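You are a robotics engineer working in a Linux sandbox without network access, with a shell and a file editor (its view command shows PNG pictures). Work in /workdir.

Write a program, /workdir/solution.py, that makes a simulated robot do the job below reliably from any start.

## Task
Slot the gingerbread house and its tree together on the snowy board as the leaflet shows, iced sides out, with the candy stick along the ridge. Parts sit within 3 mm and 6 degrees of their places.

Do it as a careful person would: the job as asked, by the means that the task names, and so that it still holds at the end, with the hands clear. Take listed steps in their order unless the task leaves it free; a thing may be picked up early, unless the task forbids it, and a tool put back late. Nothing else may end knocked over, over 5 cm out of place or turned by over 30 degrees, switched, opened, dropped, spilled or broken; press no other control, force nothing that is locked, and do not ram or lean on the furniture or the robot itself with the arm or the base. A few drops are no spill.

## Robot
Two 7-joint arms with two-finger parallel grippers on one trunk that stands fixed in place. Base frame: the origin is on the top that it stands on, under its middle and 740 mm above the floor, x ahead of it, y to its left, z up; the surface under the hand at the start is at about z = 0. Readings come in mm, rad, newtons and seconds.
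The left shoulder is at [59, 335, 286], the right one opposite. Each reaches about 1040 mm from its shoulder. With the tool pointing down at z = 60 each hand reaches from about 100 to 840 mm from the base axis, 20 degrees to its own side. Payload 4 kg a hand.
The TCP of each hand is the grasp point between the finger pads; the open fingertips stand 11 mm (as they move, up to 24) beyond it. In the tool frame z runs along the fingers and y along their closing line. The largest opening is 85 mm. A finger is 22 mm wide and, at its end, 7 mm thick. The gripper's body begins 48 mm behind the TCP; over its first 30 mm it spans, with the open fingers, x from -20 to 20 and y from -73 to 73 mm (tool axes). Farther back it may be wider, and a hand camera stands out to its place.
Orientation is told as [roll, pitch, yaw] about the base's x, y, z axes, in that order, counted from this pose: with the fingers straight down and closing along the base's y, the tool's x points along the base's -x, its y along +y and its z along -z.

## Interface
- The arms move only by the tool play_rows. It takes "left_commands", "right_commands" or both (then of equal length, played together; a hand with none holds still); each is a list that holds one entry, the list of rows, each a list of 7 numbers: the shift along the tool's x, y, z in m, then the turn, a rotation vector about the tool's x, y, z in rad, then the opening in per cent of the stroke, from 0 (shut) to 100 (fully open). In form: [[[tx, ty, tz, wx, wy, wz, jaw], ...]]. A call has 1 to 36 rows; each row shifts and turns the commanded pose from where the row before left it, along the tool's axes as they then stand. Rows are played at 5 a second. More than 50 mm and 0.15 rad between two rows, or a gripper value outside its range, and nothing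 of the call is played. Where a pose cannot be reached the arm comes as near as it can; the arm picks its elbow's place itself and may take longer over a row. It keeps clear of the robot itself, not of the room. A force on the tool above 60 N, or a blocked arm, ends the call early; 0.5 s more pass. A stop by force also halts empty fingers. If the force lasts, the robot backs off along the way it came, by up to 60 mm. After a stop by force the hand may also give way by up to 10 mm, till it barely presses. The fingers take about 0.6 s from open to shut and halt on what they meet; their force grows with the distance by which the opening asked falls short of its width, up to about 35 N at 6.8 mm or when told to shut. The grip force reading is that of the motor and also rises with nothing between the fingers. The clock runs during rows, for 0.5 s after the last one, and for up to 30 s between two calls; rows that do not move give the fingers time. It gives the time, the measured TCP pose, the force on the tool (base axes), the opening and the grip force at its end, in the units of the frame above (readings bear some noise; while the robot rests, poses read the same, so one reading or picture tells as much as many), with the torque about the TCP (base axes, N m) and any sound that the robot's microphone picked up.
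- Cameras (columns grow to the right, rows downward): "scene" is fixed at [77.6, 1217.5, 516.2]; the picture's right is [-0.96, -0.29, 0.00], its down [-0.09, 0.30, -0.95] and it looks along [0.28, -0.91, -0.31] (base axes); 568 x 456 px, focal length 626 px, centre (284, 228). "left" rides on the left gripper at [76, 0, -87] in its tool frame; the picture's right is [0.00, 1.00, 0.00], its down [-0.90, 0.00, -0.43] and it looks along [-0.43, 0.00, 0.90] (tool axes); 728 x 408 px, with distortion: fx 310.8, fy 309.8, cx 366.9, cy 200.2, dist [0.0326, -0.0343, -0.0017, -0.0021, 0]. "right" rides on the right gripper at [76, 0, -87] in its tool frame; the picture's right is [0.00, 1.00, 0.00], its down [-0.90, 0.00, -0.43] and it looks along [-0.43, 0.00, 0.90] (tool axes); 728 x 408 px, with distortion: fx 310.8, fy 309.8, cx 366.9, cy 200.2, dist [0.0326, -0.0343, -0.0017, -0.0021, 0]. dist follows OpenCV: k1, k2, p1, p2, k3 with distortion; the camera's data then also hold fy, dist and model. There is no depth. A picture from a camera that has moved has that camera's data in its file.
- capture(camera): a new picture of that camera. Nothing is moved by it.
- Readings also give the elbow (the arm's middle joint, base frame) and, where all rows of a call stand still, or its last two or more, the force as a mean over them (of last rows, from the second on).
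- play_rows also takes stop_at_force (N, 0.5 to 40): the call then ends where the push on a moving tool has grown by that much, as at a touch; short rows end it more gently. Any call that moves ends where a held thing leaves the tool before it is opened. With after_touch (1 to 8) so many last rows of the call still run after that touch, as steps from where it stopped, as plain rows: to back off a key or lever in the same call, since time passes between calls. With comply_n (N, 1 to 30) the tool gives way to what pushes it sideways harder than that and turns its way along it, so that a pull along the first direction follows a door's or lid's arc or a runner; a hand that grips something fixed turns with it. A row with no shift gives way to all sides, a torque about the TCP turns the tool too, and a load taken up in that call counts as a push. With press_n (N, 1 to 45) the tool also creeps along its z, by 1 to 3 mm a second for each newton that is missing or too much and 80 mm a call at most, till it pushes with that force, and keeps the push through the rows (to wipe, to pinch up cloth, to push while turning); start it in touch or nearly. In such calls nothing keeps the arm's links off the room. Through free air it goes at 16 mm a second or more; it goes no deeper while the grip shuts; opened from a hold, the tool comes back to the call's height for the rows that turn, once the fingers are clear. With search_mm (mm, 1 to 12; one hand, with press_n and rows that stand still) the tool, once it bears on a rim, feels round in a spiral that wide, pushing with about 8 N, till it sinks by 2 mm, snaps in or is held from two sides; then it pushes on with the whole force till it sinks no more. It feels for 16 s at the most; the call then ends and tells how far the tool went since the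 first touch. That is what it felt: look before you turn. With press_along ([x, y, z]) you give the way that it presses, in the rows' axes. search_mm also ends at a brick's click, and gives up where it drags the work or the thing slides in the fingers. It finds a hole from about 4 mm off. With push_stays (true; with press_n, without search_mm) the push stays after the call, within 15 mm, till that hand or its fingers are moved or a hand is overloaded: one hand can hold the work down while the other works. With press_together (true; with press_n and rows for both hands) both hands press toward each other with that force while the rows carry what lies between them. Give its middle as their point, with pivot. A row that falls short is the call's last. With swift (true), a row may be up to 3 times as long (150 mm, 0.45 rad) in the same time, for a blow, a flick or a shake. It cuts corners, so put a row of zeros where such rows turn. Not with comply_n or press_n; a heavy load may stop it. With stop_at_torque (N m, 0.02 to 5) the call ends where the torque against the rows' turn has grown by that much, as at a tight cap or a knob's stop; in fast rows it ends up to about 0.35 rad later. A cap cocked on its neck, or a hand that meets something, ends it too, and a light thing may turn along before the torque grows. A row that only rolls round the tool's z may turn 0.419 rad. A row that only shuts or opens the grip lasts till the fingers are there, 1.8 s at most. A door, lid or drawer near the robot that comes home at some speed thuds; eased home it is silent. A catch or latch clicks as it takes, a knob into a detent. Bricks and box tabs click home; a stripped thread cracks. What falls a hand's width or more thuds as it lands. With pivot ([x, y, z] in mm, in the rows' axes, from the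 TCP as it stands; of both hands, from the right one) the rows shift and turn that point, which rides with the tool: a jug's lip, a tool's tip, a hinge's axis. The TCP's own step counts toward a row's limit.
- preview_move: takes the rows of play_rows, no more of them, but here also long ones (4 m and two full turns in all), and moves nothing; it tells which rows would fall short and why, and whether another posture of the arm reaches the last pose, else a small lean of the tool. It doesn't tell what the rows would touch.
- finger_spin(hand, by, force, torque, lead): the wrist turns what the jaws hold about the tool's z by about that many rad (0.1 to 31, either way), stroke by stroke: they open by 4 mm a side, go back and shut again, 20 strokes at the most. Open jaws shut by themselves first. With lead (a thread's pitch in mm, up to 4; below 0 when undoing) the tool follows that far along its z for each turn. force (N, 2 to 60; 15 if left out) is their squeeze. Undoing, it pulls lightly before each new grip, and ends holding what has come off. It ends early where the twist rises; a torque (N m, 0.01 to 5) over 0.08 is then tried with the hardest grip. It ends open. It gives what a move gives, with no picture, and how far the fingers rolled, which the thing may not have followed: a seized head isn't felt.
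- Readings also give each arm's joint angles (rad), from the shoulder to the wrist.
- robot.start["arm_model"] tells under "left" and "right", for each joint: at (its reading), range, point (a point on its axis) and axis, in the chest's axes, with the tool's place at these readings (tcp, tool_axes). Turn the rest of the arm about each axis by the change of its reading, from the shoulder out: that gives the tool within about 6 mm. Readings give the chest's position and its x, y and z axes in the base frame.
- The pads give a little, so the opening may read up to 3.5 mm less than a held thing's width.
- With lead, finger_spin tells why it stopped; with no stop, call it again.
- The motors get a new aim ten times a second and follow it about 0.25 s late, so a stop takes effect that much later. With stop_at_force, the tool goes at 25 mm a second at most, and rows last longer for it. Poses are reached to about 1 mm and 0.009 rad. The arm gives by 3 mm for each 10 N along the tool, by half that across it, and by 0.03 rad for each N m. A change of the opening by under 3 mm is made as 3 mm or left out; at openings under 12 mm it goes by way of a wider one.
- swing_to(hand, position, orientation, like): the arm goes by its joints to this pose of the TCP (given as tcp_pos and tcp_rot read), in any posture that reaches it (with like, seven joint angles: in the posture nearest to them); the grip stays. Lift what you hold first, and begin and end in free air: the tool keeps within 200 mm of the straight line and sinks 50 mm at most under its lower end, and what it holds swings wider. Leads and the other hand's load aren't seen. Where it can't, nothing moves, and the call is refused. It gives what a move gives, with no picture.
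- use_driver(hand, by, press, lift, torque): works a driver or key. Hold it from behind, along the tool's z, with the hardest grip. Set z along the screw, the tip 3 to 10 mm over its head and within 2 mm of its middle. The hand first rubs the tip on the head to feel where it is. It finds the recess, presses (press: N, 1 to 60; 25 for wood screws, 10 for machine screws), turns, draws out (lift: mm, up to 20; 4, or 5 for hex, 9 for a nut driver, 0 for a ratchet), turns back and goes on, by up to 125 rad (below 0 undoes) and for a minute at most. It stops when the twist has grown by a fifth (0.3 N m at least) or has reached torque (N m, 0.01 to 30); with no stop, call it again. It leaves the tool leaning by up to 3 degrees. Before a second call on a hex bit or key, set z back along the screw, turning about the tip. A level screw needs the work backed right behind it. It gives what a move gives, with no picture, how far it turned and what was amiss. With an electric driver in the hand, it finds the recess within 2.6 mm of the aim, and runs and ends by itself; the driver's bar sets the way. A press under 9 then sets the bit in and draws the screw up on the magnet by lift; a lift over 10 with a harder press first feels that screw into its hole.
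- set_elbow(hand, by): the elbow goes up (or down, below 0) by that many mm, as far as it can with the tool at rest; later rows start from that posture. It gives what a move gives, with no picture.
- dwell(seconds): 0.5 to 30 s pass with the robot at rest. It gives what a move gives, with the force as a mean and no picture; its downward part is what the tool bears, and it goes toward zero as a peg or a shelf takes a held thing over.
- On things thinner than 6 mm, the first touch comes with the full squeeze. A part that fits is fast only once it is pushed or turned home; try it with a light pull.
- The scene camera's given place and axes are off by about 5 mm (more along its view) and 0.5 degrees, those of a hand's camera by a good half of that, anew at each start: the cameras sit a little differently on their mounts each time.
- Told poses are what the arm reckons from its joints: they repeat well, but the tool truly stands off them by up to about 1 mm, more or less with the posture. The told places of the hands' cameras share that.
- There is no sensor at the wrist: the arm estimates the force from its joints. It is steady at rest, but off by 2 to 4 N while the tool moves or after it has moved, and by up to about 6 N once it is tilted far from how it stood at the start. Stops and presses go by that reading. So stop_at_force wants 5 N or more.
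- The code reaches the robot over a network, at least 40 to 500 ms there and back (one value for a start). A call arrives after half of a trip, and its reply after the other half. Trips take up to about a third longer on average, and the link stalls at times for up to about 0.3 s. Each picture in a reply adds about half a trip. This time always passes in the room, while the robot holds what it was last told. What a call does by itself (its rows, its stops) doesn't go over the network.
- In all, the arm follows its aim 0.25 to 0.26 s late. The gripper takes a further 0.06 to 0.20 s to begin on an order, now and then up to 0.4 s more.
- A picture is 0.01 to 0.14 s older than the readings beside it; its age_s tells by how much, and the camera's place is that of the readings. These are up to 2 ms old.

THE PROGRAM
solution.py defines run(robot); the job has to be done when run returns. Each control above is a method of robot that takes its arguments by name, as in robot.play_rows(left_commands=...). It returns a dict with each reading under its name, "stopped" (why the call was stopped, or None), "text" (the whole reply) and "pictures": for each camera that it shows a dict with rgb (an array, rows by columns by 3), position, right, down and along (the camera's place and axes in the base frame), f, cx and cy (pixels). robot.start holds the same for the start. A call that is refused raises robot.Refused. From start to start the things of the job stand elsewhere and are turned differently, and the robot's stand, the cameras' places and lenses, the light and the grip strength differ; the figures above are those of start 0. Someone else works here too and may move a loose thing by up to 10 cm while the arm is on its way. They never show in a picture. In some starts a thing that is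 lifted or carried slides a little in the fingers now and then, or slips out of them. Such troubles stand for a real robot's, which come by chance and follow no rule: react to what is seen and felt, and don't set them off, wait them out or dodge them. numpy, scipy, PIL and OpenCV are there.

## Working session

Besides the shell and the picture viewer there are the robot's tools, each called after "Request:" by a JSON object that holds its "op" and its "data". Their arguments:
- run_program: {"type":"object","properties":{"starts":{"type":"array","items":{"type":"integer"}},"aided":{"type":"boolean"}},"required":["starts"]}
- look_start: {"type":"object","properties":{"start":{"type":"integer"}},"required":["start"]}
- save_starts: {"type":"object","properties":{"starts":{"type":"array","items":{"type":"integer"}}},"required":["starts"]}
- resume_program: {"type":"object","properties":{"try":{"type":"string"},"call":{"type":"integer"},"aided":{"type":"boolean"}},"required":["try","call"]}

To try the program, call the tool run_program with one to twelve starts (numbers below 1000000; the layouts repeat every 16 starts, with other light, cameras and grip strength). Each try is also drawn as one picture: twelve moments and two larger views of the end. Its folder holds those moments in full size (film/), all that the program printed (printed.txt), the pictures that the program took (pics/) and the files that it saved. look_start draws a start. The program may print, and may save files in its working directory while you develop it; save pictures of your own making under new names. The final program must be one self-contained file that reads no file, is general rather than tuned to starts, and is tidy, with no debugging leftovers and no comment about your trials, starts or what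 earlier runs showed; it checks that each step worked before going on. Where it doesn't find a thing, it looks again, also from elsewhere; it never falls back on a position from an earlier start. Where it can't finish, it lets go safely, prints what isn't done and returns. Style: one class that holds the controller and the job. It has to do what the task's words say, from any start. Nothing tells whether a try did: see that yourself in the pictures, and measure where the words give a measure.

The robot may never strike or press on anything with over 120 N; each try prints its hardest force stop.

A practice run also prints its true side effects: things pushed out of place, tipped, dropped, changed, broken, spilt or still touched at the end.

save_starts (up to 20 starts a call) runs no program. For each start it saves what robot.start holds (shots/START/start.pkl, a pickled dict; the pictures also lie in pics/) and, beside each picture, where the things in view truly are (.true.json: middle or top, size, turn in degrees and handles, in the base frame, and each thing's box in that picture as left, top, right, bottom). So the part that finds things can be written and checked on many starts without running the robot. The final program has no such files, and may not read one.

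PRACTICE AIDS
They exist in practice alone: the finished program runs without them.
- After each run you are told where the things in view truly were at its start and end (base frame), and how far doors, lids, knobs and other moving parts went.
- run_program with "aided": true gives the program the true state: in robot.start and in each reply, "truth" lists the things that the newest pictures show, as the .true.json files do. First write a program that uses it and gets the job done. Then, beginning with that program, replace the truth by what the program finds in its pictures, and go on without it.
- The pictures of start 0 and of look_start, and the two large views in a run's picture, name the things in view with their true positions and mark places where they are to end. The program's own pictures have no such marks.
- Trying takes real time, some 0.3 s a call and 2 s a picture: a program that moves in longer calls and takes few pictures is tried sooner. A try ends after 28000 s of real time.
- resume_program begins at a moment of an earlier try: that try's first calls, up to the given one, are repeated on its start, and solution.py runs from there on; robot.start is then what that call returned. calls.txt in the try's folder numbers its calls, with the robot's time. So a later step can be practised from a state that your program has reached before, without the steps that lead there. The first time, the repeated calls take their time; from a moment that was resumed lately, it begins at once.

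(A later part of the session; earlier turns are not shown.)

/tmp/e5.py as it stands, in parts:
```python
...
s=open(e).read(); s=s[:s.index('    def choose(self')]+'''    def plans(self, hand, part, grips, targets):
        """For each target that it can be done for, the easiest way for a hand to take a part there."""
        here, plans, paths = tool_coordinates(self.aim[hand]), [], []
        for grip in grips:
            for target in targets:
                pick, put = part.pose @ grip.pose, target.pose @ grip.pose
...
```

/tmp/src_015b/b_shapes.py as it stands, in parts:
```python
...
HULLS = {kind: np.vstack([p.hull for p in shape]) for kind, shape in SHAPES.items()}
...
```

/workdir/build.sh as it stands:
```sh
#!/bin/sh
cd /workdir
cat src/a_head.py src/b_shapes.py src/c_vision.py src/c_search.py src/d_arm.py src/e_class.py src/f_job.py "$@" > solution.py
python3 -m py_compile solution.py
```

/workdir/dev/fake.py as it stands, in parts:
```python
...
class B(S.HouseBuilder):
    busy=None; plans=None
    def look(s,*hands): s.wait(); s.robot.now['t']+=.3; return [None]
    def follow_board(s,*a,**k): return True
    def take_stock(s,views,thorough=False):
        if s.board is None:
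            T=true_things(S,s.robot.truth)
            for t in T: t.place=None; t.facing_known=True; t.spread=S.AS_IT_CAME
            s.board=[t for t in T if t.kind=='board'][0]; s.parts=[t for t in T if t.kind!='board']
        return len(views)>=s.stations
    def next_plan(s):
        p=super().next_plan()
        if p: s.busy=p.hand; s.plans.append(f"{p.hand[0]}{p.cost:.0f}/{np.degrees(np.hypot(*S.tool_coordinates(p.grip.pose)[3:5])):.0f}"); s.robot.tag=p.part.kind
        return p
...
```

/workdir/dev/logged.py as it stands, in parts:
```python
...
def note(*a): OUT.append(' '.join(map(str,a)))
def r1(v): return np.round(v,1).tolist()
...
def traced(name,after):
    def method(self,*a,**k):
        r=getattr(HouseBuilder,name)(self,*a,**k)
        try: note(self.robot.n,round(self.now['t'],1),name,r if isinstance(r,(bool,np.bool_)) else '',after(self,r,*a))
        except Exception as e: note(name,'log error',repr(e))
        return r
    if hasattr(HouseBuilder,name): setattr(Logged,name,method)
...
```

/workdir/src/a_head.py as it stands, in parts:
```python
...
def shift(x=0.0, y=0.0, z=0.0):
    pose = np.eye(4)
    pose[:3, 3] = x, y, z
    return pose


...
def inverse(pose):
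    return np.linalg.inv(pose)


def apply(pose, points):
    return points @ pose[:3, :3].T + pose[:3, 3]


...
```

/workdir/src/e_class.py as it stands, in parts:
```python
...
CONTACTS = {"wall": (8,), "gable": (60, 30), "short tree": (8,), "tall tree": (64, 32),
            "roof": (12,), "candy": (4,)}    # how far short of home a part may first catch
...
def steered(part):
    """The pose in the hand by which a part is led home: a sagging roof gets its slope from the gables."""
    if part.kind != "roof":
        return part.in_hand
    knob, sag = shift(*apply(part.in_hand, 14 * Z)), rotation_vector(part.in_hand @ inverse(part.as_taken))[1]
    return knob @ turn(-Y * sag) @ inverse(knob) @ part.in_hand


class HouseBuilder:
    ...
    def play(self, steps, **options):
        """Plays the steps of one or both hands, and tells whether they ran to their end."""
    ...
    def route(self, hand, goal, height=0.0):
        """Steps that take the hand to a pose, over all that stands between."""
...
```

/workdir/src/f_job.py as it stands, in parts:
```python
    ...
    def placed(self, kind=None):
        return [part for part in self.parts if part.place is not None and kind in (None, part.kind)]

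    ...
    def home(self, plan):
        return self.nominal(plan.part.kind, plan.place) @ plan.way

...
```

```bash
cd /workdir && cat src/f_job.py
```

```text
    # ------------------------------------------------------------------------------ looking

    def wait(self, seconds=0.5):
        self.now = self.robot.dwell(seconds=seconds)

    def look(self, *hands):
        """New views from these hands, once they are at rest."""
        self.wait()
        return [make_view(self.robot.capture(camera=hand)["pictures"][hand], hand, self.tool(hand),
                          self.mounts[hand], self.now[hand + "_opening"]) for hand in hands]

    def placed(self, kind=None):
        return [part for part in self.parts if part.place is not None and kind in (None, part.kind)]

    def loose(self, kind=None):
        return [part for part in self.parts if part.place is None and kind in (None, part.kind)]

    def board_at(self, views, pose, spread):
        """The board fitted to the views from a pose on, with the mounts of cameras not yet calibrated."""
        move = pose @ inverse(self.board.pose)
        others = [altered(part, pose=move @ part.pose) for part in self.placed()] + [self.held] * bool(self.held)
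        board = altered(self.board, pose=pose)
        mounts = {view.hand: self.mounts[view.hand] for view in views if view.hand not in self.calibrated}
        fit(views, board, spread, others, (5, 3) if spread is UNMOVED else (10, 5, 3, 3), mounts)
        return board, mounts

    def follow_board(self, views):
        """Updates the pose of the board with all that stands on it; tells whether the views show it."""
        before = self.board.pose
        board, mounts = self.board_at(views, before, UNMOVED if len(views) == 1 else ON_TABLE)
        if board.support < 0.85:
            bar = max(0.8, board.support + 0.15)
            for pose in [before] + guesses("board", views, [self.held] * bool(self.held), fallen=False):
                pose = on_table(pose) @ turn(Z * np.pi * (pose[:3, 0] @ before[:3, 0] < 0))
                other, own_mounts = self.board_at(views, pose, ON_TABLE)
                if other.shown > 120 and other.support > bar and norm((other.pose - before)[:3, 3]) < 140:
                    board, mounts, bar = other, own_mounts, other.support
        if not is_seen(board):
            return False
        self.mounts.update(mounts)
        self.board.pose, self.board.support = on_table(board.pose), board.support
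        for part in self.placed():
            part.pose = self.board.pose @ inverse(before) @ part.pose
        for view in views:
            view.pose = view.tool @ self.mounts[view.hand]
        return True

    def besides(self, part):
        return [other for other in self.things() if other is not part]

    def take_stock(self, views, thorough=False):
        """Checks the loose parts against the views and seeks the rest; tells whether all is known."""
        if self.board is None:
            for board in find(["board"], views, []):
                board.pose = on_table(board.pose)
                if right_way_round(views, board, []):
                    self.board = board
        if self.board is None:
            return False
        self.follow_board(views)
        for part in self.loose():
            probe = altered(part)
            if measure(views, probe, part.spread, self.besides(part)):
                part.pose = probe.pose
            elif probe.shown > 60:
                self.forget(part, upset=part.spread is not AS_IT_CAME)
        self.parts += find([kind for kind in self.missing() if kind not in self.upset], views, self.things())
        if self.upset or thorough:
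            self.parts += find(self.missing(), views, self.things(), fallen=True)
        for part in self.loose():
            part.facing_known = part.facing_known or right_way_round(views, part, self.besides(part))
            for place in self.open_places(part.kind):
                if part.facing_known and self.is_home(part, place):
                    self.settle(part, place)
        self.upset &= set(self.missing())
        return not self.missing() and all(part.facing_known for part in self.parts)

    def is_home(self, part, place):
        """Whether a part rests on its seats at a place, upright and the right way round."""
        seats = np.array([SEATS[part.kind]]) * [(1, 1, 1), (-1, -1, 1)]
        for way in EITHER_WAY[part.kind]:
            miss = inverse(self.nominal(part.kind, place) @ way) @ part.pose
            upright = part.kind == "candy" or miss[2, 2] > np.cos(6 * DEG)
            if upright and (abs(apply(miss, seats) - seats) < LEEWAY[part.kind]).all():
                return True
        return False

    def settle(self, part, place):
        part.place, part.pose, part.spread = place, self.nominal(part.kind, place), NEAR_PLACE

    def sits(self, views, part):
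        """Whether the views show a placed part where it belongs."""
        probe = altered(part)
        seen = measure(views, probe, IN_PLACE[part.kind], self.besides(part), (6, 3, 3))
        part.support = probe.support
        return seen and self.is_home(probe, part.place)

    def inspect(self, views, part):
        """Judges a placed part: one that is seen off its place counts as loose, one that is gone is forgotten."""
        if self.sits(views, part):
            return
        probe = altered(part)
        if measure(views, probe, NEAR_PLACE, self.besides(part)):
            if not self.is_home(probe, part.place):
                part.pose, part.place = probe.pose, None
        elif probe.shown > 60 and max(part.support, probe.support) < 0.3:
            self.forget(part, upset=True)

    def forget(self, part, upset):
        self.parts = [other for other in self.parts if other is not part]
        if upset:
            self.upset.add(part.kind)

    def missing(self):
        return [kind for kind in PLACES
                for _ in PLACES[kind][sum(part.kind == kind for part in self.parts):]]

    def survey(self):
        """Looks over the table, from as many stations as it takes to know where everything is."""
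        views = []
        for count, (x, y, lean) in enumerate(STATIONS, 1):
            steps = {}
            for hand in sorted(HANDS, key=lambda hand: hand in self.parked):
                spot = shift(x, y + (200 if hand == "left" else -200), OVER_ALL)
                poses = [[spot @ turn(Z * heading) @ turn(Y * lean * DEG) @ DOWN] for heading in (0, -0.4, 0.4)]
                goal = self.easiest(hand, poses)[0]
                if count == 1:
                    self.unwind(hand, goal)
                steps[hand] = self.route(hand, goal, height=OVER_ALL)
                steps[hand][-1] = (goal, 85.0, ROW_SHIFT + 1.5)
                if self.parked and hand not in self.parked:
                    self.play({hand: steps.pop(hand)})
            self.play(steps)
            self.parked.clear()
            views += self.look(*HANDS)
            if count > 1 and self.take_stock(views, thorough=count > 3):
                return

    def look_round(self, hand, spot, heights=(195, 240, 195)):
        """Views of a spot of the table from several sides, one from each of these heights."""
        tours = []
        for first in np.arange(8) * np.pi / 4:
            for step in (85 * DEG, -85 * DEG):
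                poses = tool_poses(np.array([np.r_[spot[:2], 0, 0, 0, first + k * step] for k in range(len(heights))]))
                levels = np.maximum(heights, self.clear_heights(hand, poses))
                tours.append([self.within_reach(hand, at_height(pose, z)) for pose, z in zip(poses, levels)])
        views = []
        for pose in self.easiest(hand, tours):
            self.travel(hand, pose, None if self.held else 85.0)
            views += self.look(hand)
        return views

    def calibrate(self, hand):
        """Learns from the board how the hand's camera sits."""
        if hand not in self.calibrated:
            self.make_way_for(hand)
            self.mounts[hand] = self.told_mounts[hand]
            views = self.look_round(hand, self.board.pose[:, 3], (240, 100, 240, 100))
            if self.follow_board(views) and (self.placed() or right_way_round(views, self.board, [])):
                self.calibrated.add(hand)
        return hand in self.calibrated

    # ------------------------------------------------------------------------------ taking

    def hover(self, hand, pose, height):
        """The pose backed off along the fingers to that height, or as far as the arm reaches."""
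        backs = np.linspace(max(height - pose[2, 3], 0) / max(-pose[2, 2], 0.6), 0, 20)
        poses = np.array([pose @ shift(z=-back) for back in backs])
        return poses[np.argmax(self.ceiling(hand, poses) > poses[:, 2, 3])]

    def close_in(self, hand, part, grip):
        """Comes down over a part, and measures it from several sides on the way."""
        heights, opening = apply(part.pose, HULLS[part.kind])[:, 2], grip.opening
        high = self.hover(hand, part.pose @ grip.pose, max(195, heights.max() + 78))
        sides = [high @ turn(Z * angle) for angle in (-0.9, 0.9)]
        tours = [[side] for side in sides] if part.spread is AS_IT_CAME else [sides, sides[::-1]]
        views, probe, others = [], altered(part), self.besides(part)
        for pose in self.easiest(hand, [tour + [high] for tour in tours])[:-1]:
            self.travel(hand, pose, opening)
            views += self.look(hand)
        if not measure(views, probe, part.spread, others) or norm(middle_of(probe) - middle_of(part)) > 14:
            return False
        part.pose = probe.pose
        self.travel(hand, self.hover(hand, part.pose @ grip.pose, max(heights.max() + TIP + 14, 85)))
        last = self.look(hand)
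        if not measure(views + last, part, part.spread, others, (6, 3, 3)):
            return False
        probe.pose = part.pose
        part.facing_known = right_way_round(views + last, part, others) or part.facing_known
        if not part.facing_known or part.pose[:3, 1] @ probe.pose[:3, 1] < 0:
            return False
        fit(last, probe, [0.01] * 3 + [1e-4] * 3, others, (3,))
        return probe.shown < 30 or probe.support > 0.35

    def squeeze(self, hand, grip):
        """Shuts the fingers a little farther each time till they feel a part: a hard grip dents it."""
        here, width = self.aim[hand], grip.width
        for under, enough in SQUEEZES:
            self.play({hand: [(here, min(width + 4, grip.opening), 5), (here, width - under, 5), (here, None, 5)]})
            if self.now[hand + "_opening"] > width + 1 or self.now[hand + "_grip_force"] < enough:
                self.wait()
            if self.now[hand + "_grip_force"] >= enough:
                return self.now[hand + "_opening"] < width + 2.5
        return False

    def holds(self, hand):
        return self.now[hand + "_grip_force"] > 0.9

    def let_go(self, hand, opening):
        """Opens the fingers where they are, and draws them back."""
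        here, self.held = self.aim[hand], None
        self.play({hand: [(here, opening, 5), (here, None, 5)]})
        for _ in range(4):
            if self.now[hand + "_opening"] > opening - 3:
                break
            self.wait()
        self.play({hand: [(here @ shift(z=-30), None, 15), (shift(z=20) @ here @ shift(z=-45), None, 30)]})

    def take(self, plan):
        hand, part, grip = plan.hand, plan.part, plan.grip
        if not self.close_in(hand, part, grip):
            return False
        if part.spread is AS_IT_CAME:
            self.stands[part.kind] = part.pose
        steps = [(part.pose @ grip.pose, None, 5)]
        if grip.slide:                           # pushing the plate a little squares it up
            start, part.pose = part.pose @ shift(z=-grip.slide) @ grip.pose, part.pose @ shift(z=10)
            steps = [(shift(z=20) @ start, None, 10), (start, None, 3), (start, None, 3), (part.pose @ grip.pose, None, 2)]
        self.play({hand: steps}, stop_at_force=8)
        if norm(difference(steps[-1][0], self.tool(hand))[:3]) > 4 + grip.slide / 4 or not self.squeeze(hand, grip):
            self.let_go(hand, grip.opening)
            return False
        part.in_hand = inverse(grip.pose) if grip.slide else inverse(self.tool(hand)) @ part.pose
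        part.in_hand[1, 3] -= apply(part.in_hand, apply(grip.pose, 15 * Z))[1]
        part.as_taken, self.held = part.in_hand, part
        return True

    def relay(self, plan):
        """Passes the plate that one hand has pinched to the other hand; gives the plan for that one."""
        giver, part, lay = plan.hand, plan.part, plan.part.pose
        self.play({giver: [(shift(z=30) @ self.aim[giver], None, 6)]})
        self.travel(giver, plan.pose @ inverse(part.in_hand))
        grips = [altered(grip, pose=shift(-plan.grip.pose[0, 3]) @ grip.pose)
                 for grip in standard_grips(part.kind) if not grip.cost]
        for _ in range(3):
            self.held = part
            if not self.look_at_load(giver):
                return None
            self.held = None
            plans = self.plans(OTHER[giver], part, grips, self.targets(part.kind))
            onward = min(plans, key=lambda plan: plan.cost, default=None)
            if onward and self.take(onward):
                self.let_go(giver, plan.grip.opening)
                self.make_way_for(onward.hand)
                self.held = part
                return onward
        self.make_way_for(giver)
        self.held = part
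        self.put_back(plan, lay)
        return None

    # ------------------------------------------------------------------------------ putting

    def look_at_load(self, hand):
        """New views, with the held part measured in them; none if the part is gone."""
        part, views = self.held, self.look(hand)
        tool, tries = self.tool(hand), []
        for slide in (0,) if part.kind in PLATES else (0, 4, 8):
            tries.append(Record(kind=part.kind, pose=shift(z=-slide) @ tool @ part.as_taken))
            fit(views, tries[-1], IN_HAND[part.kind])
            tries[-1].support -= slide / 200
        best = max(tries, key=lambda one: one.support)
        part.support = best.support
        if best.support > 0.3:
            part.in_hand = inverse(tool) @ best.pose
        part.pose = tool @ part.in_hand
        return views if best.support > 0.6 or self.holds(hand) else []

    def home(self, plan):
        return self.nominal(plan.part.kind, plan.place) @ plan.way

    def draw_out(self, hand):
        """Lifts the held part a little, straight out of where it stands."""
        way = self.held.pose[:3, 2] if self.held.pose[2, 2] > 0.7 else Z
        self.play({hand: [(shift(*way * 22) @ self.aim[hand], None, 11)]})

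    def bring(self, plan, must_see_board):
        """Carries the held part to just short of its place, watching it and the board."""
        hand, part = plan.hand, plan.part
        top = max([apply(other.pose, HULLS[other.kind])[:, 2].max() for other in self.placed()], default=0)
        for over in (True, False):
            home = self.home(plan)
            goal = home @ shift(z=CONTACTS[part.kind][0] + 13)
            if over:
                goal = shift(z=max(top + 14 - apply(goal, HULLS[part.kind])[:, 2].min(), 25)) @ goal
            self.travel(hand, goal @ inverse(steered(part)))
            seen = [] if self.now["stopped"] else self.look_at_load(hand)
            if not seen or not (self.follow_board(seen) or not (over and must_see_board)):
                return False
            if norm(difference(home, self.home(plan))[:3]) > 4:
                return False
        return True

    def slot_in(self, plan, aside):
        """Slides the held part home, slowly where it may catch, and stops when it meets a push."""
        hand, part = plan.hand, plan.part
        contacts, home, end = CONTACTS[part.kind], self.home(plan), -2.0
        if part.kind == "candy":                 # the fingertips under it would meet the roofs
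            end = max(-apply(inverse(part.in_hand), np.array([(-11, 0, TIP), (11, 0, TIP)]))[:, 2].min() - 1, 0)

        way, levels = SHUFFLES.get(part.kind, (X, ()))
        legs = [(short, 1.4 * (-1) ** short, 1.6) for short in levels]
        legs += [(contacts[0] + 10, 0, 5)] * 2 + [(5 if part.kind in SHUFFLES else 3, 0, 5), (end, 0, 2)]
        for contact in contacts:
            legs += [(contact + 3, 0, 5), (max(contact - 3, end), 0, 3)]
        self.play({hand: [(home @ shift(*Z * short + Y * aside + way * swing) @ inverse(steered(part)), None, stride)
                          for short, swing, stride in sorted(legs, reverse=True) if short >= end]}, stop_at_force=7)
        views = self.look_at_load(hand)
        if not views:
            return False
        self.follow_board(views)
        miss = inverse(self.home(plan)) @ part.pose
        short = miss[2, 3] + abs(miss[2, :2] @ SEATS[part.kind][:2]) * (part.kind == "roof")
        return norm(miss[:2, 3]) < 5 and short < {"roof": 4.5, "candy": end + 6}.get(part.kind, 7)

    def put(self, plan):
        """Brings the held part to its place, in several attempts if need be, and lets it go there."""
        hand, part = plan.hand, plan.part
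        for attempt, aside in enumerate((0, 0, 1.7, -1.7, 0)):
            self.draw_out(hand)
            board_known = attempt > 0 and self.follow_board(self.look_round(hand, self.board.pose[:, 3]))
            if self.holds(hand) and self.bring(plan, not board_known) and self.slot_in(plan, aside):
                break
            if not self.holds(hand):
                return False
        else:
            self.put_back(plan, self.stands.get(part.kind, self.home(plan)))
            return False
        self.let_go(hand, plan.grip.opening)
        self.settle(part, plan.place)
        return self.check(hand, part)

    def put_back(self, plan, pose):
        """Sets the held part down where it has stood before."""
        hand, part = plan.hand, plan.part
        self.draw_out(hand)
        down = pose @ inverse(part.in_hand)
        self.travel(hand, shift(z=25) @ down)
        self.play({hand: [(down, None, 3)]}, stop_at_force=7)
        part.pose = self.tool(hand) @ part.in_hand
        self.let_go(hand, plan.grip.opening)

    def check(self, hand, part):
        """Looks at a part just placed from the side, and from all round unless it plainly sits."""
        middle = middle_of(part)
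        heading = np.arctan2(part.pose[1, 0], part.pose[0, 0])
        sides = [[tool_poses(np.r_[middle[:2], 175, 0, 0, heading + angle]) @ shift({"roof": 0, "candy": -45}.get(part.kind, 50))]
                 for angle in (-1.3, 1.3, np.pi - 1.3, np.pi + 1.3)]
        self.travel(hand, self.within_reach(hand, self.easiest(hand, sides)[0]), 60.0)
        views = self.look(hand)
        if not (self.follow_board(views) and self.sits(views, part)):
            self.review(hand, middle, [part])
        return any(other is part for other in self.placed())

    def review(self, hand, spot, parts):
        """Looks round a spot, and judges those of these placed parts that are near; tells whether all is known."""
        views = self.look_round(hand, spot)
        self.take_stock(views)
        if self.follow_board(views):
            for part in parts:
                if norm(middle_of(part)[:2] - spot[:2]) < 150:
                    self.inspect(views, part)
        return not self.missing() or self.take_stock(views)

    def uppermost(self):
        """The placed parts that no other part has come on top of."""
        covered = [COMES_AFTER.get(part.kind) for part in self.placed()]
        return [part for part in self.placed() if part.kind not in covered]

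    # ------------------------------------------------------------------------------ the whole

    def next_plan(self):
        for kind in PLACES:
            ready = kind not in COMES_AFTER or not self.open_places(COMES_AFTER[kind])
            plan = ready and self.open_places(kind) and self.failures[kind] < 6 and self.choose(kind)
            if plan:
                return plan
        return None

    def undone(self):
        return [kind for kind in PLACES for _ in self.open_places(kind)]

    def carry_out(self, plan):
        """Takes a part to its place; if that fails, finds out how things stand."""
        part, done = plan.part, False
        hands = [plan.hand] if plan.place is not None else [OTHER[plan.hand], plan.hand]
        ready = all(self.calibrate(hand) for hand in hands)
        self.make_way_for(plan.hand)
        if ready and self.take(plan):
            onward = self.relay(plan) if plan.place is None else plan
            done = onward and self.put(onward)
        if self.held:                            # it has slipped out of the fingers
            self.held = None
            self.forget(part, upset=True)
        if not done:
            self.failures[part.kind] += 1
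            hand = self.working_hand()
            if not self.review(hand, self.aim[hand][:3, 3], self.uppermost()):
                self.survey()

    def working_hand(self):
        """The hand that is nearer to the board, with the other one out of its way."""
        hand = min(HANDS, key=lambda hand: (hand in self.parked, norm((self.aim[hand] - self.board.pose)[:2, 3])))
        self.make_way_for(hand)
        return hand

    def build(self):
        self.survey()
        for _ in range(2):
            while self.board and (plan := self.next_plan()):
                self.carry_out(plan)
            if not self.undone():
                self.review(self.working_hand(), self.board.pose[:3, 3], self.uppermost())
            if not self.undone():
                break
            self.survey()
        for hand in HANDS:
            self.make_way_for(hand)
        print("Not in place: " + ", ".join(self.undone()) if self.undone() else "The house and its tree are built.")


def run(robot):
    HouseBuilder(robot).build()
```

```bash
cd /workdir && cat src/c_vision.py src/c_search.py
```

```text
# ---------------------------------------------------------------------------------- pictures

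def ramp(values, low, high):
    return np.clip((values - low) / (high - low), 0, 1)


def camera_pose(picture):
    told = shift(*picture["position"])
    told[:3, :3] = np.transpose([picture["right"], picture["down"], picture["along"]])
    return shift(*picture["position"]) @ turn(rotation_vector(told))


def make_view(picture, hand, tool, mount, opening):
    """A hand's picture with its camera's pose, maps of the colours sought, and the hand in it."""
    rgb = picture["rgb"].astype(np.float32)
    logs = np.log(cv2.GaussianBlur(rgb, (0, 0), 0.7) + 8)
    tints = -np.diff(logs)
    light = logs[::4, ::4, 1] >= np.percentile(logs[::4, ::4, 1], 60)
    tints -= np.median(tints[::4, ::4][light], 0)
    tints *= 1 + 0.7 * ramp(logs[..., 1:2], 4.6, 5.4)        # bright light washes the colours out
    warm, yellow = tints[..., 0], tints[..., 1]
    colours = {"brown": ramp(warm, 0.23, 0.39) * ramp(yellow - 0.2 * warm, 0.03, 0.15),
               "red": ramp(warm, 0.12, 0.4) * ramp(yellow - 0.2 * warm, 0.08, 0.0),
               "green": ramp(-warm, 0.12, 0.35) * ramp(yellow, 0.05, 0.25),
               "blue": ramp(-warm - yellow, -0.2, 0.3)}
    balls = hand_balls(opening)
    return Record(image=cv2.GaussianBlur((rgb / 255) ** 1.5, (0, 0), 0.7), colours=colours, hand=hand,
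                  tool=tool, pose=tool @ mount, balls=np.c_[apply(tool, balls[:, :3]), balls[:, 3]],
                  focal=np.array([picture["f"], picture["fy"]]), dist=np.array(picture["dist"]),
                  centre=np.array([picture["cx"], picture["cy"]]), size=np.array(rgb.shape[1::-1]))


def project(view, points):
    """The pixels of points, and which of them lie within the picture."""
    local = (points - view.pose[:3, 3]) @ view.pose[:3, :3]
    depth = np.maximum(local[..., 2], 1)
    x, y = local[..., 0] / depth, local[..., 1] / depth
    square = x * x + y * y
    k1, k2, p1, p2, k3 = view.dist
    r2 = np.minimum(square, 2.2)
    gain = 1 + r2 * (k1 + r2 * (k2 + r2 * k3)) + 2 * (p1 * y + p2 * x)
    pixels = np.stack([x * gain + p2 * r2, y * gain + p1 * r2], -1) * view.focal + view.centre
    within = (local[..., 2] > 20) & (square < 2.2) & ((pixels > 3) & (pixels < view.size - 4)).all(-1)
    return np.clip(pixels, -3000, 3000), within


def lens(view):
    return np.array([[view.focal[0], 0, view.centre[0]], [0, view.focal[1], view.centre[1]], [0, 0, 1]])


def rays(view, pixels):
    flat = cv2.undistortPoints(pixels.astype(float)[:, None], lens(view), view.dist)[:, 0]
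    return np.c_[flat, np.ones(len(flat))] @ view.pose[:3, :3].T


def sample(image, pixels):
    """The values of an image at pixels given in rows and columns."""
    return cv2.remap(image, pixels.astype(np.float32), None, cv2.INTER_LINEAR, borderMode=cv2.BORDER_REPLICATE)


def cross2(a, b):
    return a[..., 0] * b[..., 1] - a[..., 1] * b[..., 0]


def hidden(view, points, things):
    """Which points the hand or one of the things hides from the camera."""
    eye = view.pose[:3, 3]
    length, way = norm(points - eye), unit(points - eye)

    def behind(centres, radii):
        along = way @ (centres - eye).T
        return (norm(centres - eye) ** 2 - along ** 2 < radii ** 2) & (along > 0) & (along - radii < length[:, None])

    result = behind(view.balls[:, :3], view.balls[:, 3]).any(1)
    for thing in things:
        for solid in SHAPES[thing.kind]:
            if solid.role != "body":
                continue
            middle = solid.hull.mean(0)
            near = ~result & behind(apply(thing.pose, middle[None]), norm(solid.hull - middle).max(keepdims=True))[:, 0]
            if not near.any():
                continue
            local = inverse(thing.pose @ solid.frame)
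            start = apply(local, points[near])
            span = apply(local, eye) - start
            faces = (np.array([-solid.half, solid.half]) - start[:, 2:]) / (span[:, 2:] + 1e-9)
            enter, leave = np.maximum(faces.min(1), 0), np.minimum(faces.max(1), 1)
            rel = solid.corners - start[:, None, :2]
            across = cross2(span[:, None], solid.sides) + 1e-9
            along_ray, along_side = cross2(rel, solid.sides) / across, cross2(rel, span[:, None]) / across
            cuts = (along_side >= 0) & (along_side < 1) & (along_ray > enter[:, None])
            result[near] = (enter < leave) & ((cuts.sum(1) % 2 == 1) | (cuts & (along_ray < leave[:, None])).any(1))
    return result


def visible_edges(view, thing, others):
    """A thing's edge points that show in a view: point, tangent, way out, and what kind of edge.

    The kind is 1 for an outline, with the thing's colour inside; -1 for a mark, with that colour
    outside; 0 for an edge with that colour on both sides, or of a piece without one colour.
    """
    eye = apply(inverse(thing.pose), view.pose[:3, 3])
    found = []
    for solid in SHAPES[thing.kind]:
        edges = solid.edges
        sight = unit(eye - edges[:, 0])
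        facing = (edges[:, 2:] * sight[:, None]).sum(-1)
        if solid.role == "mark":
            out, kind, shows = edges[:, 3], -np.ones(len(edges)), facing[:, 0] > 0.25
        else:
            out, crease = edges[:, 2] + edges[:, 3], facing.min(1) > 0
            sharp = (edges[:, 2] * edges[:, 3]).sum(1) < 0.8
            kind = 1.0 * (~crease & (solid.colour is not None))
            shows = np.where(crease, sharp & (facing.min(1) > 0.12), facing.max(1) > 0)
        shows &= abs((edges[:, 1] * sight).sum(1)) < 0.95
        found.append(np.c_[edges[:, 0], edges[:, 1], unit(out), kind][shows])
    found = np.vstack(found)
    found = found[project(view, apply(thing.pose, found[:, :3]))[1]]
    found = found[~hidden(view, apply(thing.pose, found[:, :3] + 0.5 * found[:, 6:9]), [thing] + others)]
    beside = apply(thing.pose, found[:, :3] + 2 * found[:, 6:9])
    alike = [other for other in others if COLOURS[other.kind] == COLOURS[thing.kind] != "red"]
    if alike:
        found[hidden(view, beside + 200 * unit(beside - view.pose[:3, 3]), alike) & (found[:, 9] > 0), 9] = 0
    return found


def edge_profiles(view, thing, edges, reach):
    """Looks across each edge, so many pixels to either side, for where the picture has it.

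    Gives the places and strengths of the best candidates, the edges' points, and by how many
    pixels an edge moves when its point does.
    """
    points = apply(thing.pose, edges[:, :3])
    pixels = project(view, points)[0]
    slopes = project(view, points[:, None] + 0.1 * np.eye(3))[0] * 10 - pixels[:, None] * 10
    tangent, out = (np.einsum("ni,nij->nj", edges[:, k:k + 3] @ thing.pose[:3, :3].T, slopes) for k in (3, 6))
    normal = unit(tangent[:, ::-1] * [1, -1])
    normal *= np.where((normal * out).sum(1) < 0, -1, 1)[:, None]
    steps = np.arange(-reach - 7, reach + 8)
    line = pixels[:, None] + normal[:, None] * steps[:, None]
    profile = sample(view.image, line)
    colour = sample(view.colours[COLOURS[thing.kind]], line)
    change = norm(profile[:, 7:-5] - profile[:, 5:-7])
    before, here, after = change[:, :-2], change[:, 1:-1], change[:, 2:]
    peak = (here >= before) & (here > after)
    place = steps[7:-7] + np.clip((before - after) / (2 * (before + after - 2 * here) - 1e-6), -0.5, 0.5)
    count = 2 * reach + 1
    inner, outer = (np.mean([colour[:, 7 + side * k:7 + side * k + count] for k in (2, 2, 3, 5, 7)], 0)
                    for side in (-1, 1))
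    kind = edges[:, 9:]
    own, other = np.where(kind < 0, outer, inner), np.where(kind < 0, inner, outer)
    likely = np.where(kind == 0, 0.3 * ramp(own + other, -0.5, 1), np.maximum(own * (1 - 0.8 * other), 0.2 if thing.kind == "candy" else 0.04))
    strength = peak * likely * ramp(here / (norm(profile[:, 7:-7]) ** 0.7 + 0.02), 0.03, 0.3)
    best = np.argsort(-strength, 1)[:, :4]
    pull = np.einsum("nij,nj->ni", slopes, normal)
    return np.take_along_axis(place, best, 1), np.take_along_axis(strength, best, 1), points, pull


def leverage(frame, points, pull):
    """How edges at these points move in the picture as they are shifted and turned in a frame."""
    local = pull @ frame[:3, :3]
    return np.c_[local, np.cross(apply(inverse(frame), points), local)]


def fit(views, thing, spread, others=(), reaches=(12, 5, 3), mounts=()):
    """Moves a thing, by about the spread in its own axes, till its edges lie on those seen.

    Blur lets a colour grow or shrink by part of a pixel, which is fitted along; so are the mounts
    of the cameras that are given.  The thing is left with the count of the outline points that
    show, and with the support: the share of them that the pictures have.
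    """
    stiffness = np.array([np.r_[spread, 0.6]] + [[3, 3, 4, 0.006, 0.006, 0.006, 1]] * 2).ravel() ** -2.0
    gone, others = np.zeros((3, 7)), [other for other in others if other is not thing]
    thing.shown, thing.support = 0, 0.0
    for reach in reaches:
        blocks = []
        for view in views:
            if view.hand in mounts:
                view = altered(view, pose=view.tool @ mounts[view.hand])
            edges = visible_edges(view, thing, others)
            if len(edges):
                place, strength, points, pull = edge_profiles(view, thing, edges, reach)
                slope = np.zeros((len(edges), 3, 7))
                slope[:, 0] = np.c_[leverage(thing.pose, points, pull), edges[:, 9]]
                if view.hand in mounts:
                    slope[:, 1 + HANDS.index(view.hand), :6] = -leverage(view.pose, points, pull)
                blocks.append((place - edges[:, 9:] * gone[0, 6], strength,
                               slope.reshape(len(edges), -1), edges[:, 9] != 0))
        if not blocks:
            return
        place, strength, slope, outline = map(np.concatenate, zip(*blocks))
        step = np.zeros(len(stiffness))
        for width in np.geomspace(reach / 2, max(0.7, reach / 8), 8):
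            miss = place - (slope @ step)[:, None]
            belief = strength * np.exp(-0.5 * (miss / width) ** 2)
            weight = strength * belief / (belief.sum(1, keepdims=True) + 0.1) / (1 + width)
            normal = slope.T @ (slope * weight.sum(1)[:, None]) + np.diag(stiffness)
            step += np.linalg.solve(normal, slope.T @ (weight * miss).sum(1) - stiffness * (gone.ravel() + step))
        gone += step.reshape(gone.shape)
        found = (ramp(strength, 0.05, 0.15) * (abs(place - (slope @ step)[:, None]) < 1.3)).max(1)
        thing.shown, thing.support = outline.sum(), found[outline].sum() / max(outline.sum(), 1)
        move, *nudges = [offset(row[:6]) for row in step.reshape(gone.shape)]
        thing.pose = thing.pose @ move
        for hand in mounts:
            mounts[hand] = mounts[hand] @ nudges[HANDS.index(hand)]


# ---------------------------------------------------------------------------------- finding things

def make_probes(kind, count=36):
    """Points on a thing that show its colour, and as many just beside it."""
    solid = SHAPES[kind][0]
    if kind == "candy":
        along = np.linspace(-52, 52, count)
        beside = np.c_[along, np.resize([11, -11], count), 0 * along]
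        beside[::4] = np.outer(np.resize([63, -63, 68, -68], len(beside[::4])), X)
        return np.vstack([np.outer(along, X), beside])
    random = np.random.default_rng(0)
    flat = random.uniform(solid.corners.min(0) - 20, solid.corners.max(0) + 20, (6000, 2))
    depth = -outline_distance(solid, flat)
    on, beside = (depth > 2.5) & (depth < 16), (depth < -4) & (depth > -9)
    if kind == "board":
        on, beside = abs(depth - 4) < 2, abs(abs(depth - 2) - 18) < 2
    flat = np.vstack([flat[on][:count], flat[beside][:count]])
    return apply(solid.frame, np.c_[flat, np.full(len(flat), solid.half * (kind == "board"))])


PROBES = {kind: make_probes(kind) for kind in SHAPES}
MIDDLE = {kind: (hull.min(0) + hull.max(0)) / 2 for kind, hull in HULLS.items()}


def chart(view, kind, known):
    """A view without distortion: its projection, and a map of where the colour of a kind shows.

    The map has a second layer that tells where neither the hand nor a known thing is.
    """
    colour = view.colours[COLOURS[kind]]
    if kind in ("wall", "gable", "roof"):
        colour = np.maximum(colour, cv2.erode(view.colours["red"], np.ones((5, 5))))
    if kind == "candy":
        colour = ramp(colour, 0.05, 0.45)
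    size = {"candy": 9, "roof": 13}.get(kind, 5)
    colour = cv2.morphologyEx(colour, cv2.MORPH_CLOSE, cv2.getStructuringElement(cv2.MORPH_ELLIPSE, (size, size)))
    free = np.ones(colour.shape, np.uint8)
    for thing in sorted(known, key=lambda thing: thing.kind != "board"):
        for solid in SHAPES[thing.kind]:
            pixels, within = project(view, apply(thing.pose, solid.hull))
            if within.any() and (solid.role == "body" or thing.kind == "board"):
                cv2.fillConvexPoly(free, cv2.convexHull(pixels.round().astype(np.int32)), int(solid.role == "mark"))
    for ball, pixel in zip(view.balls, project(view, view.balls[:, :3])[0]):
        depth = (ball[:3] - view.pose[:3, 3]) @ view.pose[:3, 2]
        if depth > 2.5 * ball[3]:
            cv2.circle(free, pixel.astype(int).tolist(), int(1.2 * ball[3] * view.focal[0] / depth), 0, -1)
    layers = cv2.GaussianBlur(np.dstack([colour * free, free]).astype(np.float32), (0, 0), 1.2)
    matrix = lens(view)
    return Record(projection=(matrix @ inverse(view.pose)[:3]).astype(np.float32),
                  layers=cv2.undistort(layers, matrix, view.dist), view=view, seeds=np.argwhere(colour * free > 0.7))


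def contrast(charts, kind, poses):
    """How much better than nothing a thing at each of these poses explains the charts."""
    probes = np.c_[PROBES[kind], np.ones(len(PROBES[kind]))].astype(np.float32).T
    half, poses = probes.shape[1] // 2, poses.astype(np.float32)
    total = np.zeros(len(poses))
    for own in charts:
        image = ((own.projection @ poses).reshape(-1, 4) @ probes).reshape(len(poses), 3, -1)
        depth = np.where(image[:, 2] > 20, image[:, 2], np.float32(1e-3))
        values = cv2.remap(own.layers, image[:, 0] / depth, image[:, 1] / depth, cv2.INTER_NEAREST)
        on, beside = values[:, :half].mean(1), values[:, half:].mean(1)
        total += on[:, 0] - 0.35 * on[:, 1] - beside[:, 0]
    return total


def settle(kind, turns, ground):
    """The height of a thing's middle when it rests, so turned, on that ground."""
    return ground - (turns[:, 2] @ (HULLS[kind] - MIDDLE[kind]).T).min(1)


def mismatch(kind, pose, other):
    """How far the corners of a shape at one pose lie from those at another, whichever way round."""
    corners = apply(pose, HULLS[kind])
    return min(norm(corners - apply(other @ turn(Z * angle), HULLS[kind])).max() for angle in (0, np.pi))


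def guesses(kind, views, known, fallen):
    """The likeliest poses of a thing: as it comes, or fallen and lying in any way."""
    random = np.random.default_rng(len(views))
    charts = [chart(view, kind, known) for view in views]
    seeded = [own for own in charts if len(own.seeds) > 15]
    if not seeded:
        return []
    each = (12000 if fallen else 6000) // len(seeded)
    eyes = np.repeat([own.view.pose[:3, 3] for own in seeded], each, 0)
    sights = np.vstack([rays(own.view, own.seeds[random.integers(len(own.seeds), size=each), ::-1]) for own in seeded])
    total = len(eyes)
    tilts = np.zeros((total, 3))
    if fallen and kind != "board":
        flat = np.pi / 2 * (np.array([1, -1]) + (kind not in PLATES))
        tilts[:, 0] = random.choice(flat, total)
        tilts[::2, :2] = random.uniform(-np.pi, np.pi, (total, 2))[::2] * [1, 0.5]
    turns = Rotation.from_euler("yxz", np.c_[tilts[:, [1, 0]], random.uniform(-np.pi, np.pi, total)]).as_matrix()
    ground = 0 if kind == "board" else random.uniform(0, SNOW, total) if fallen else TRAY + 12 * (kind == "candy")
    height = settle(kind, turns, ground)
    arm = np.einsum("nij,nj->ni", turns, PROBES[kind][random.integers(len(PROBES[kind]) // 2, size=total)] - MIDDLE[kind])
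    middles = eyes + sights * ((height + arm[:, 2] - eyes[:, 2]) / np.minimum(sights[:, 2], -0.05))[:, None] - arm
    freedom = np.array([1, 1, 0.7, 1, 1, 1] if fallen else [1, 1, 0, 0, 0, 1]) * [1, 1, 1, 0.018, 0.018, 0.018]

    def as_poses():
        poses = np.tile(np.eye(4), (len(turns), 1, 1))
        poses[:, :3, :3], poses[:, :3, 3] = turns, middles - turns @ MIDDLE[kind]
        return poses

    def scores():
        sunk = np.maximum(settle(kind, turns, -2) - middles[:, 2], 0)
        far = norm(np.maximum(abs(middles - WORKSPACE[0]) - WORKSPACE[1], 0))
        return contrast(charts, kind, as_poses()) - 0.05 * (sunk + far)

    score, brood = scores(), 20
    for keep, stride in [(160, 8), (120, 6), (80, 5), (60, 4), (40, 3), (30, 2), (25, 2), (20, 1.5), (20, 1)]:
        order = np.argsort(-score)
        cells = np.c_[middles[order] // 14, abs(turns[order, :2, 0]) // 0.35, turns[order, 2, 1:] // 0.5]
        chosen = order[np.sort(np.unique(cells, axis=0, return_index=True)[1])[:keep * (1 + fallen)]]
        turns, middles = np.repeat(turns[chosen], brood, 0), np.repeat(middles[chosen], brood, 0)
        steps = random.normal(size=(len(turns), 6)) * freedom * stride
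        steps[::brood] = 0
        turns, middles = Rotation.from_rotvec(steps[:, 3:]).as_matrix() @ turns, middles + steps[:, :3]
        score = scores().reshape(-1, brood)
        best = score.argmax(1) + brood * np.arange(len(score))
        turns, middles, score = turns[best], middles[best], score.max(1)
    kept = []
    for index in np.argsort(-score):
        pose = as_poses()[index]
        if score[index] > max(0.15, 0.3 * score.max()) and all(mismatch(kind, pose, other) > 8 for other in kept):
            kept.append(pose)
    return kept[:8 if fallen else 4]


WORKSPACE = np.array([(480, 0, 70), (470, 620, 70)])     # its middle, and half of its size


def shade(views, thing, others, points, colour):
    """The mean of a colour at points of a thing, wherever they show, and how many did."""
    values = []
    for view in views:
        places = apply(thing.pose, points)
        pixels, within = project(view, places)
        shows = within & ~hidden(view, places, [thing] + others)
        values += sample(view.colours[colour], pixels[None])[0][shows].tolist()
    return sum(values) / max(len(values), 1), len(values)


def read_stripes(views, candy, others):
    """Shifts the candy stick along itself to the middle of its red spiral; tells how plain that is."""
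    along = np.arange(-95, 95.1, 0.25)
    red, plain = np.zeros(len(along)), 0.0
    for view in views:
        eye = apply(inverse(candy.pose), view.pose[:3, 3])
        angles = np.arctan2(eye[2], eye[1]) + np.linspace(-1.1, 1.1, 11)
        points = apply(candy.pose, along[:, None, None] * X + 5 * np.c_[0 * angles, np.cos(angles), np.sin(angles)])
        pixels, within = project(view, points)
        shows = within[:, 5] & ~hidden(view, points[:, 5], others)
        inner = shows & (abs(along) < 47)
        if inner.sum() > 120:
            values = sample(view.colours["red"], pixels)
            spiral = np.exp(1j * (2 * np.pi * along[:, None] / STRIPE - angles))
            wave = np.mean((values[inner] - values[inner].mean()) * spiral[inner])
            plain = max(plain, abs(wave) / (values[inner].std() + 0.03))
            stripe = np.cos(np.angle(spiral / wave)) > 0.5
            level = values[inner][stripe[inner]].mean()
            red += shows * abs(wave) * (stripe * (values - level / 2)).sum(1) * (150 / norm(eye)) ** 2
    match = np.correlate(red, np.ones(4 * SPIRAL + 1), "valid")
    moves = (np.arange(len(match)) - (len(match) - 1) / 2) / 4
    candy.pose = candy.pose @ shift(moves[np.argmax(match - 0.002 * abs(match.max() * moves))])
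    return plain


def measure(views, thing, spread, others, reaches=(12, 5, 3)):
    """Fits one thing to the views, and tells whether they show it there."""
    others = [other for other in others if other is not thing]
    fit(views, thing, spread, others, reaches)
    if thing.kind == "candy":
        thing.support *= ramp(read_stripes(views, thing, others), 0.2, 0.45)
        thing.pose = thing.pose @ turn(X * np.arctan2(-thing.pose[2, 1], thing.pose[2, 2]))
    return is_seen(thing)


RAILS = np.array([(x + side, y, SNOW + 8) for x in (-80, 10) for side in (-8, 8) for y in range(-24, 25, 6)])
PANES = {"wall": [(x + dx, z) for x in (-17, 17) for dx in (-4, 4) for z in (26, 38)],
         "gable": [(x, z) for x in (-4, 4) for z in (22, 32, 66, 74)]}
UNMOVED = [0.25, 0.25, 0.01, 1e-4, 1e-4, 5e-4]           # spreads, as fit takes them
ON_TABLE = [8, 8, 0.01, 1e-4, 1e-4, 0.05]
NEAR_TABLE = [8, 8, 3, 0.01, 0.01, 0.08]
AS_IT_CAME = [8, 8, 0.03, 0.01, 0.002, 0.08]
ANY_WAY = [8, 8, 8, 0.1, 0.1, 0.1]


def right_way_round(views, thing, others):
    """Turns the board round if its rails say so, or a plate if its icing does; False if unclear."""
    ways = [Record(kind=thing.kind, pose=thing.pose @ turn(Z * angle)) for angle in (0, np.pi)]
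    if thing.kind == "board":
        votes = [shade(views, way, others, RAILS, "blue")[0] * 10 for way in ways]
    elif thing.kind in PANES:
        panes = np.array([(x, -THICK / 2 - 0.6, z) for x, z in PANES[thing.kind]])
        facing = [[view for view in views if unit(apply(inverse(way.pose), view.pose[:3, 3]))[1] < -0.25] for way in ways]
        votes = [(0.55 - brown) * min(count / 4, 2) for brown, count in
                 (shade(own, way, others, panes, "brown") for own, way in zip(facing, ways))]
    else:
        return True
    if abs(votes[0] - votes[1]) < 0.3:
        return False
    thing.pose = ways[np.argmax(votes)].pose
    return True


def middle_of(thing):
    return apply(thing.pose, MIDDLE[thing.kind])


def find(kinds, views, known, fallen=False):
    """Things of these kinds (one for each entry) that the views show beside the known things."""
    wanted, found = list(kinds), []
    while wanted:
        scene, before = known + found, len(found)
        spread = ANY_WAY if fallen else NEAR_TABLE if wanted == ["board"] else AS_IT_CAME
        candidates = [Record(kind=kind, pose=pose, place=None, spread=spread, facing_known=False)
                      for kind in dict.fromkeys(wanted) for pose in guesses(kind, views, scene, fallen)]
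        for thing in candidates:
            measure(views, thing, spread, scene, (8, 4))
        for thing in sorted(candidates, key=lambda thing: -thing.support):
            if thing.kind in wanted and is_seen(thing):
                charts = [chart(view, thing.kind, known + found) for view in views]
                if contrast(charts, thing.kind, thing.pose[None]) > 0.15:
                    wanted.remove(thing.kind)
                    found.append(thing)
        if len(found) == before:
            break
    return found


def is_seen(thing):
    return thing.shown >= 30 and thing.support >= {"candy": 0.4, "roof": 0.45}.get(thing.kind, 0.55)
```

```bash
cd /workdir && sed -i 's/plans=None/notes=None/; s/s\.plans\.append/s.notes.append/g; s/b\.plans/b.notes/g' dev/fake.py dev/fake2.py && time python3 dev/fake.py 2 0 3 5 8 13 && time python3 dev/fake2.py 0 16
```

```text
0 t 311 {'joint': (0.15, 'wall', 'r7'), 'miss': (-0.0, 'tall tree', ''), 'leaf': (69.09, 'tall tree', '')} r4/0 r7/0 r5/0 r5/0 r15/18 r22/28 r18/20 r4/0 r5/0 
3 t 304 {'joint': (0.17, 'roof', 'l4'), 'miss': (-0.0, 'tall tree', ''), 'leaf': (69.11, 'tall tree', '')} l4/0 l7/0 l5/0 l5/0 l10/0 l18/28 l5/0 l4/0 l5/0 
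5 t 325 {'joint': (0.1, 'candy', 'l4'), 'miss': (-0.0, 'tall tree', ''), 'leaf': (62.75, 'gable', '')} r4/0 r7/0 r5/0 r7/0 r11/18 l12/0 l21/0 l4/0 l5/0 
8 t 303 {'joint': (0.11, 'roof', 'r6'), 'miss': (-0.0, 'tall tree', ''), 'leaf': (69.49, 'gable', '')} r4/0 r6/0 r5/0 r4/0 r6/0 r21/28 r20/20 r4/0 r4/0 
13 t 307 {'joint': (0.13, 'roof', 'r6'), 'miss': (-0.0, 'tall tree', ''), 'leaf': (59.07, 'gable', '')} r4/0 r7/0 r5/0 r5/0 r11/0 r26/28 r4/0 r4/0 r5/0 
0 wall {'joint': (0.23, 'wall', 'l7'), 'leaf': (62.79, 'relay', '')} l4/90 -> r13 gap 8 r4/0 []
1 gable {'joint': (-0.27, 'gable', 'l6'), 'leaf': (54.26, 'gable', '')} r3/0 r7/0 r4/90 -> l46 gap 42 r13/0 []
2 short tree {'joint': (0.23, 'short tree', 'r7'), 'leaf': (65.56, 'relay', '')} r5/90 -> l13 gap 28 []
3 tall tree {'joint': (0.09, 'tall tree', 'l6'), 'leaf': (60.41, 'relay', '')} l4/0 l5/90 -> r13 gap 52 []
4 wall {'joint': (0.11, 'wall', 'r6'), 'leaf': (58.23, 'relay', '')} r4/90 -> l13 gap 8 r11/0 []
5 gable {'joint': (0.19, 'wall', 'l7'), 'leaf': (40.87, 'relay', '')} r4/0 r7/0 r6/90 -> l12 gap 50 l5/0 []
6 short tree {'joint': (0.17, 'short tree', 'l7'), 'leaf': (59.44, 'relay', '')} l5/90 -> r12 gap 28 []
7 tall tree {'joint': (0.21, 'short tree', 'l7'), 'leaf': (58.43, 'relay', '')} r4/0 r3/90 -> l13 gap 52 []
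8 wall {'joint': (0.24, '', 'r6'), 'leaf': (57.93, 'relay', '')} r6/90 -> l12 gap 8 l8/0 []
9 gable {'joint': (0.2, 'wall', 'l7'), 'leaf': (48.86, 'gable', '')} r4/0 r5/0 r3/90 -> l13 gap 42 r10/0 []
10 short tree {'joint': (0.22, 'short tree', 'r7'), 'leaf': (65.7, 'relay', '')} r4/90 -> l13 gap 28 []
11 tall tree {'joint': (0.21, 'tall tree', 'r6'), 'miss': (-0.03, 'tall tree', ''), 'leaf': (60.78, 'tall tree', '')} r4/0 r5/90 -> l13 gap 52 []
12 wall {'joint': (0.09, 'wall', 'r6'), 'leaf': (66.91, 'relay', '')} r5/90 -> l13 gap 8 r14/0 []
13 gable {'joint': (0.2, 'gable', 'l7'), 'leaf': (35.51, 'gable', '')} r4/0 r7/0 r3/90 -> l14 gap 50 l7/0 []
14 short tree {'joint': (0.2, 'short tree', 'l7'), 'leaf': (60.8, 'relay', '')} l5/90 -> r13 gap 28 []
15 tall tree {'joint': (0.21, 'short tree', 'l7'), 'leaf': (61.2, 'short tree', '')} r4/0 [0]
real	0m25.011s
user	0m24.831s
sys	0m0.098s

real	0m32.685s
user	0m32.743s
sys	0m0.056s
```

```bash
cd /workdir && cat >> dev/logged.py <<'EOF'
traced('relay',lambda s,r,p:f"{r and (r.hand,round(r.cost))}")
traced('take',lambda s,r,p:f"{p.hand} {p.part.kind} f{s.now[p.hand+'_ft_force']}")
EOF
cat > dev/drop.py <<'EOF'

# ---- development only: lets go of some parts on the way, to rehearse the recovery
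_Base=Logged
class Logged(_Base):
    def __init__(s,robot):
        super().__init__(robot); s.rng=np.random.default_rng(int(abs(robot.start['pictures']['left']['f'])*1e4)%9973)
        s.drops=list(s.rng.choice(DROP_KINDS,DROP_COUNT,replace=False)); note('drops',s.drops)
    def bring(s,plan,must):
        kind=plan.part.kind
        if kind in s.drops:
            s.drops.remove(kind); h=plan.hand
            top=max([apply(o.pose,HULLS[o.kind])[:,2].max() for o in s.placed()],default=0)
            goal=s.home(plan)@shift(z=CONTACTS[kind][0]+13); goal=shift(z=max(top+14-apply(goal,HULLS[kind])[:,2].min(),25))@goal
            steps=s.route(h,goal@inverse(steered(plan.part))); k=int(len(steps)*s.rng.uniform(*DROP_SPAN))+1
            s.play({h:steps[:k]}); was=s.jaw[h]*.85; here=s.aim[h]
            s.play({h:[(here,was+14,5)]+[(here,None,5)]*3}); s.play({h:[(shift(z=30)@here,None,15)]}); s.play({h:[(s.aim[h],was,5)]*3})
            note('DROPPED',kind,k,'of',len(steps),r1(here[:3,3]))
        return super().bring(plan,must)
DROP_KINDS=['wall','gable','short tree','tall tree']; DROP_COUNT=2; DROP_SPAN=(0.2,0.7)
EOF
./build.sh dev/logged.py; cat /tmp/tr.sh; cat dev/score.py
```

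```text
#!/bin/sh
# usage: tr.sh run from to  -> compact trace
awk -v a=${2:-0} -v b=${3:-9999} '{n=($1=="!")?$2:$1} n>=a && n<=b' /workdir/runs/$1/trace.txt | grep -v -E "calibrate True *$" | sed -e 's/, /,/g; s/tilt0//g; s/-0\.0/0/g; s/0\.0/0/g' | cut -c1-${4:-170}
# true offsets of the parts from their places at the end of aided runs
import sys; sys.path.insert(0,'/workdir/dev')
from show import *
def final(r):
    L=logs(r); T={}
    for l in L:
        for k in set(t['name'] for t in l['truth']):
            own=[t for t in l['truth'] if t['name']==k]
            if len(own)>=len(T.get(k,[])): T[k]=own
    T=true_things(S,[t for o in T.values() for t in o]); B=[t for t in T if t.kind=='board'][0].pose; out=[]
    for t in T:
        if t.kind=='board': continue
        m=np.array(t.t['centre']); ds=[S.apply(S.inverse(B@P),m)-S.MIDDLE[t.kind] for P in S.PLACES[t.kind]]
        i=int(np.argmin(S.norm(np.array(ds)))); out.append((t.kind,i,ds[i]))
    return sorted(out,key=lambda o:(list(S.PLACES).index(o[0]),o[1]))
if __name__=='__main__':
    A={}
    for r in sys.argv[1:]:
        F=final(r); print(r,' '.join(f"{k[0]}{i}:{S.norm(d):.1f}" for k,i,d in F))
        for k,i,d in F:
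            if S.norm(d)<4: A.setdefault((k,i),[]).append(d)
    for k,d in A.items(): print(k,len(d),np.mean(d,0),np.std(d,0))
```

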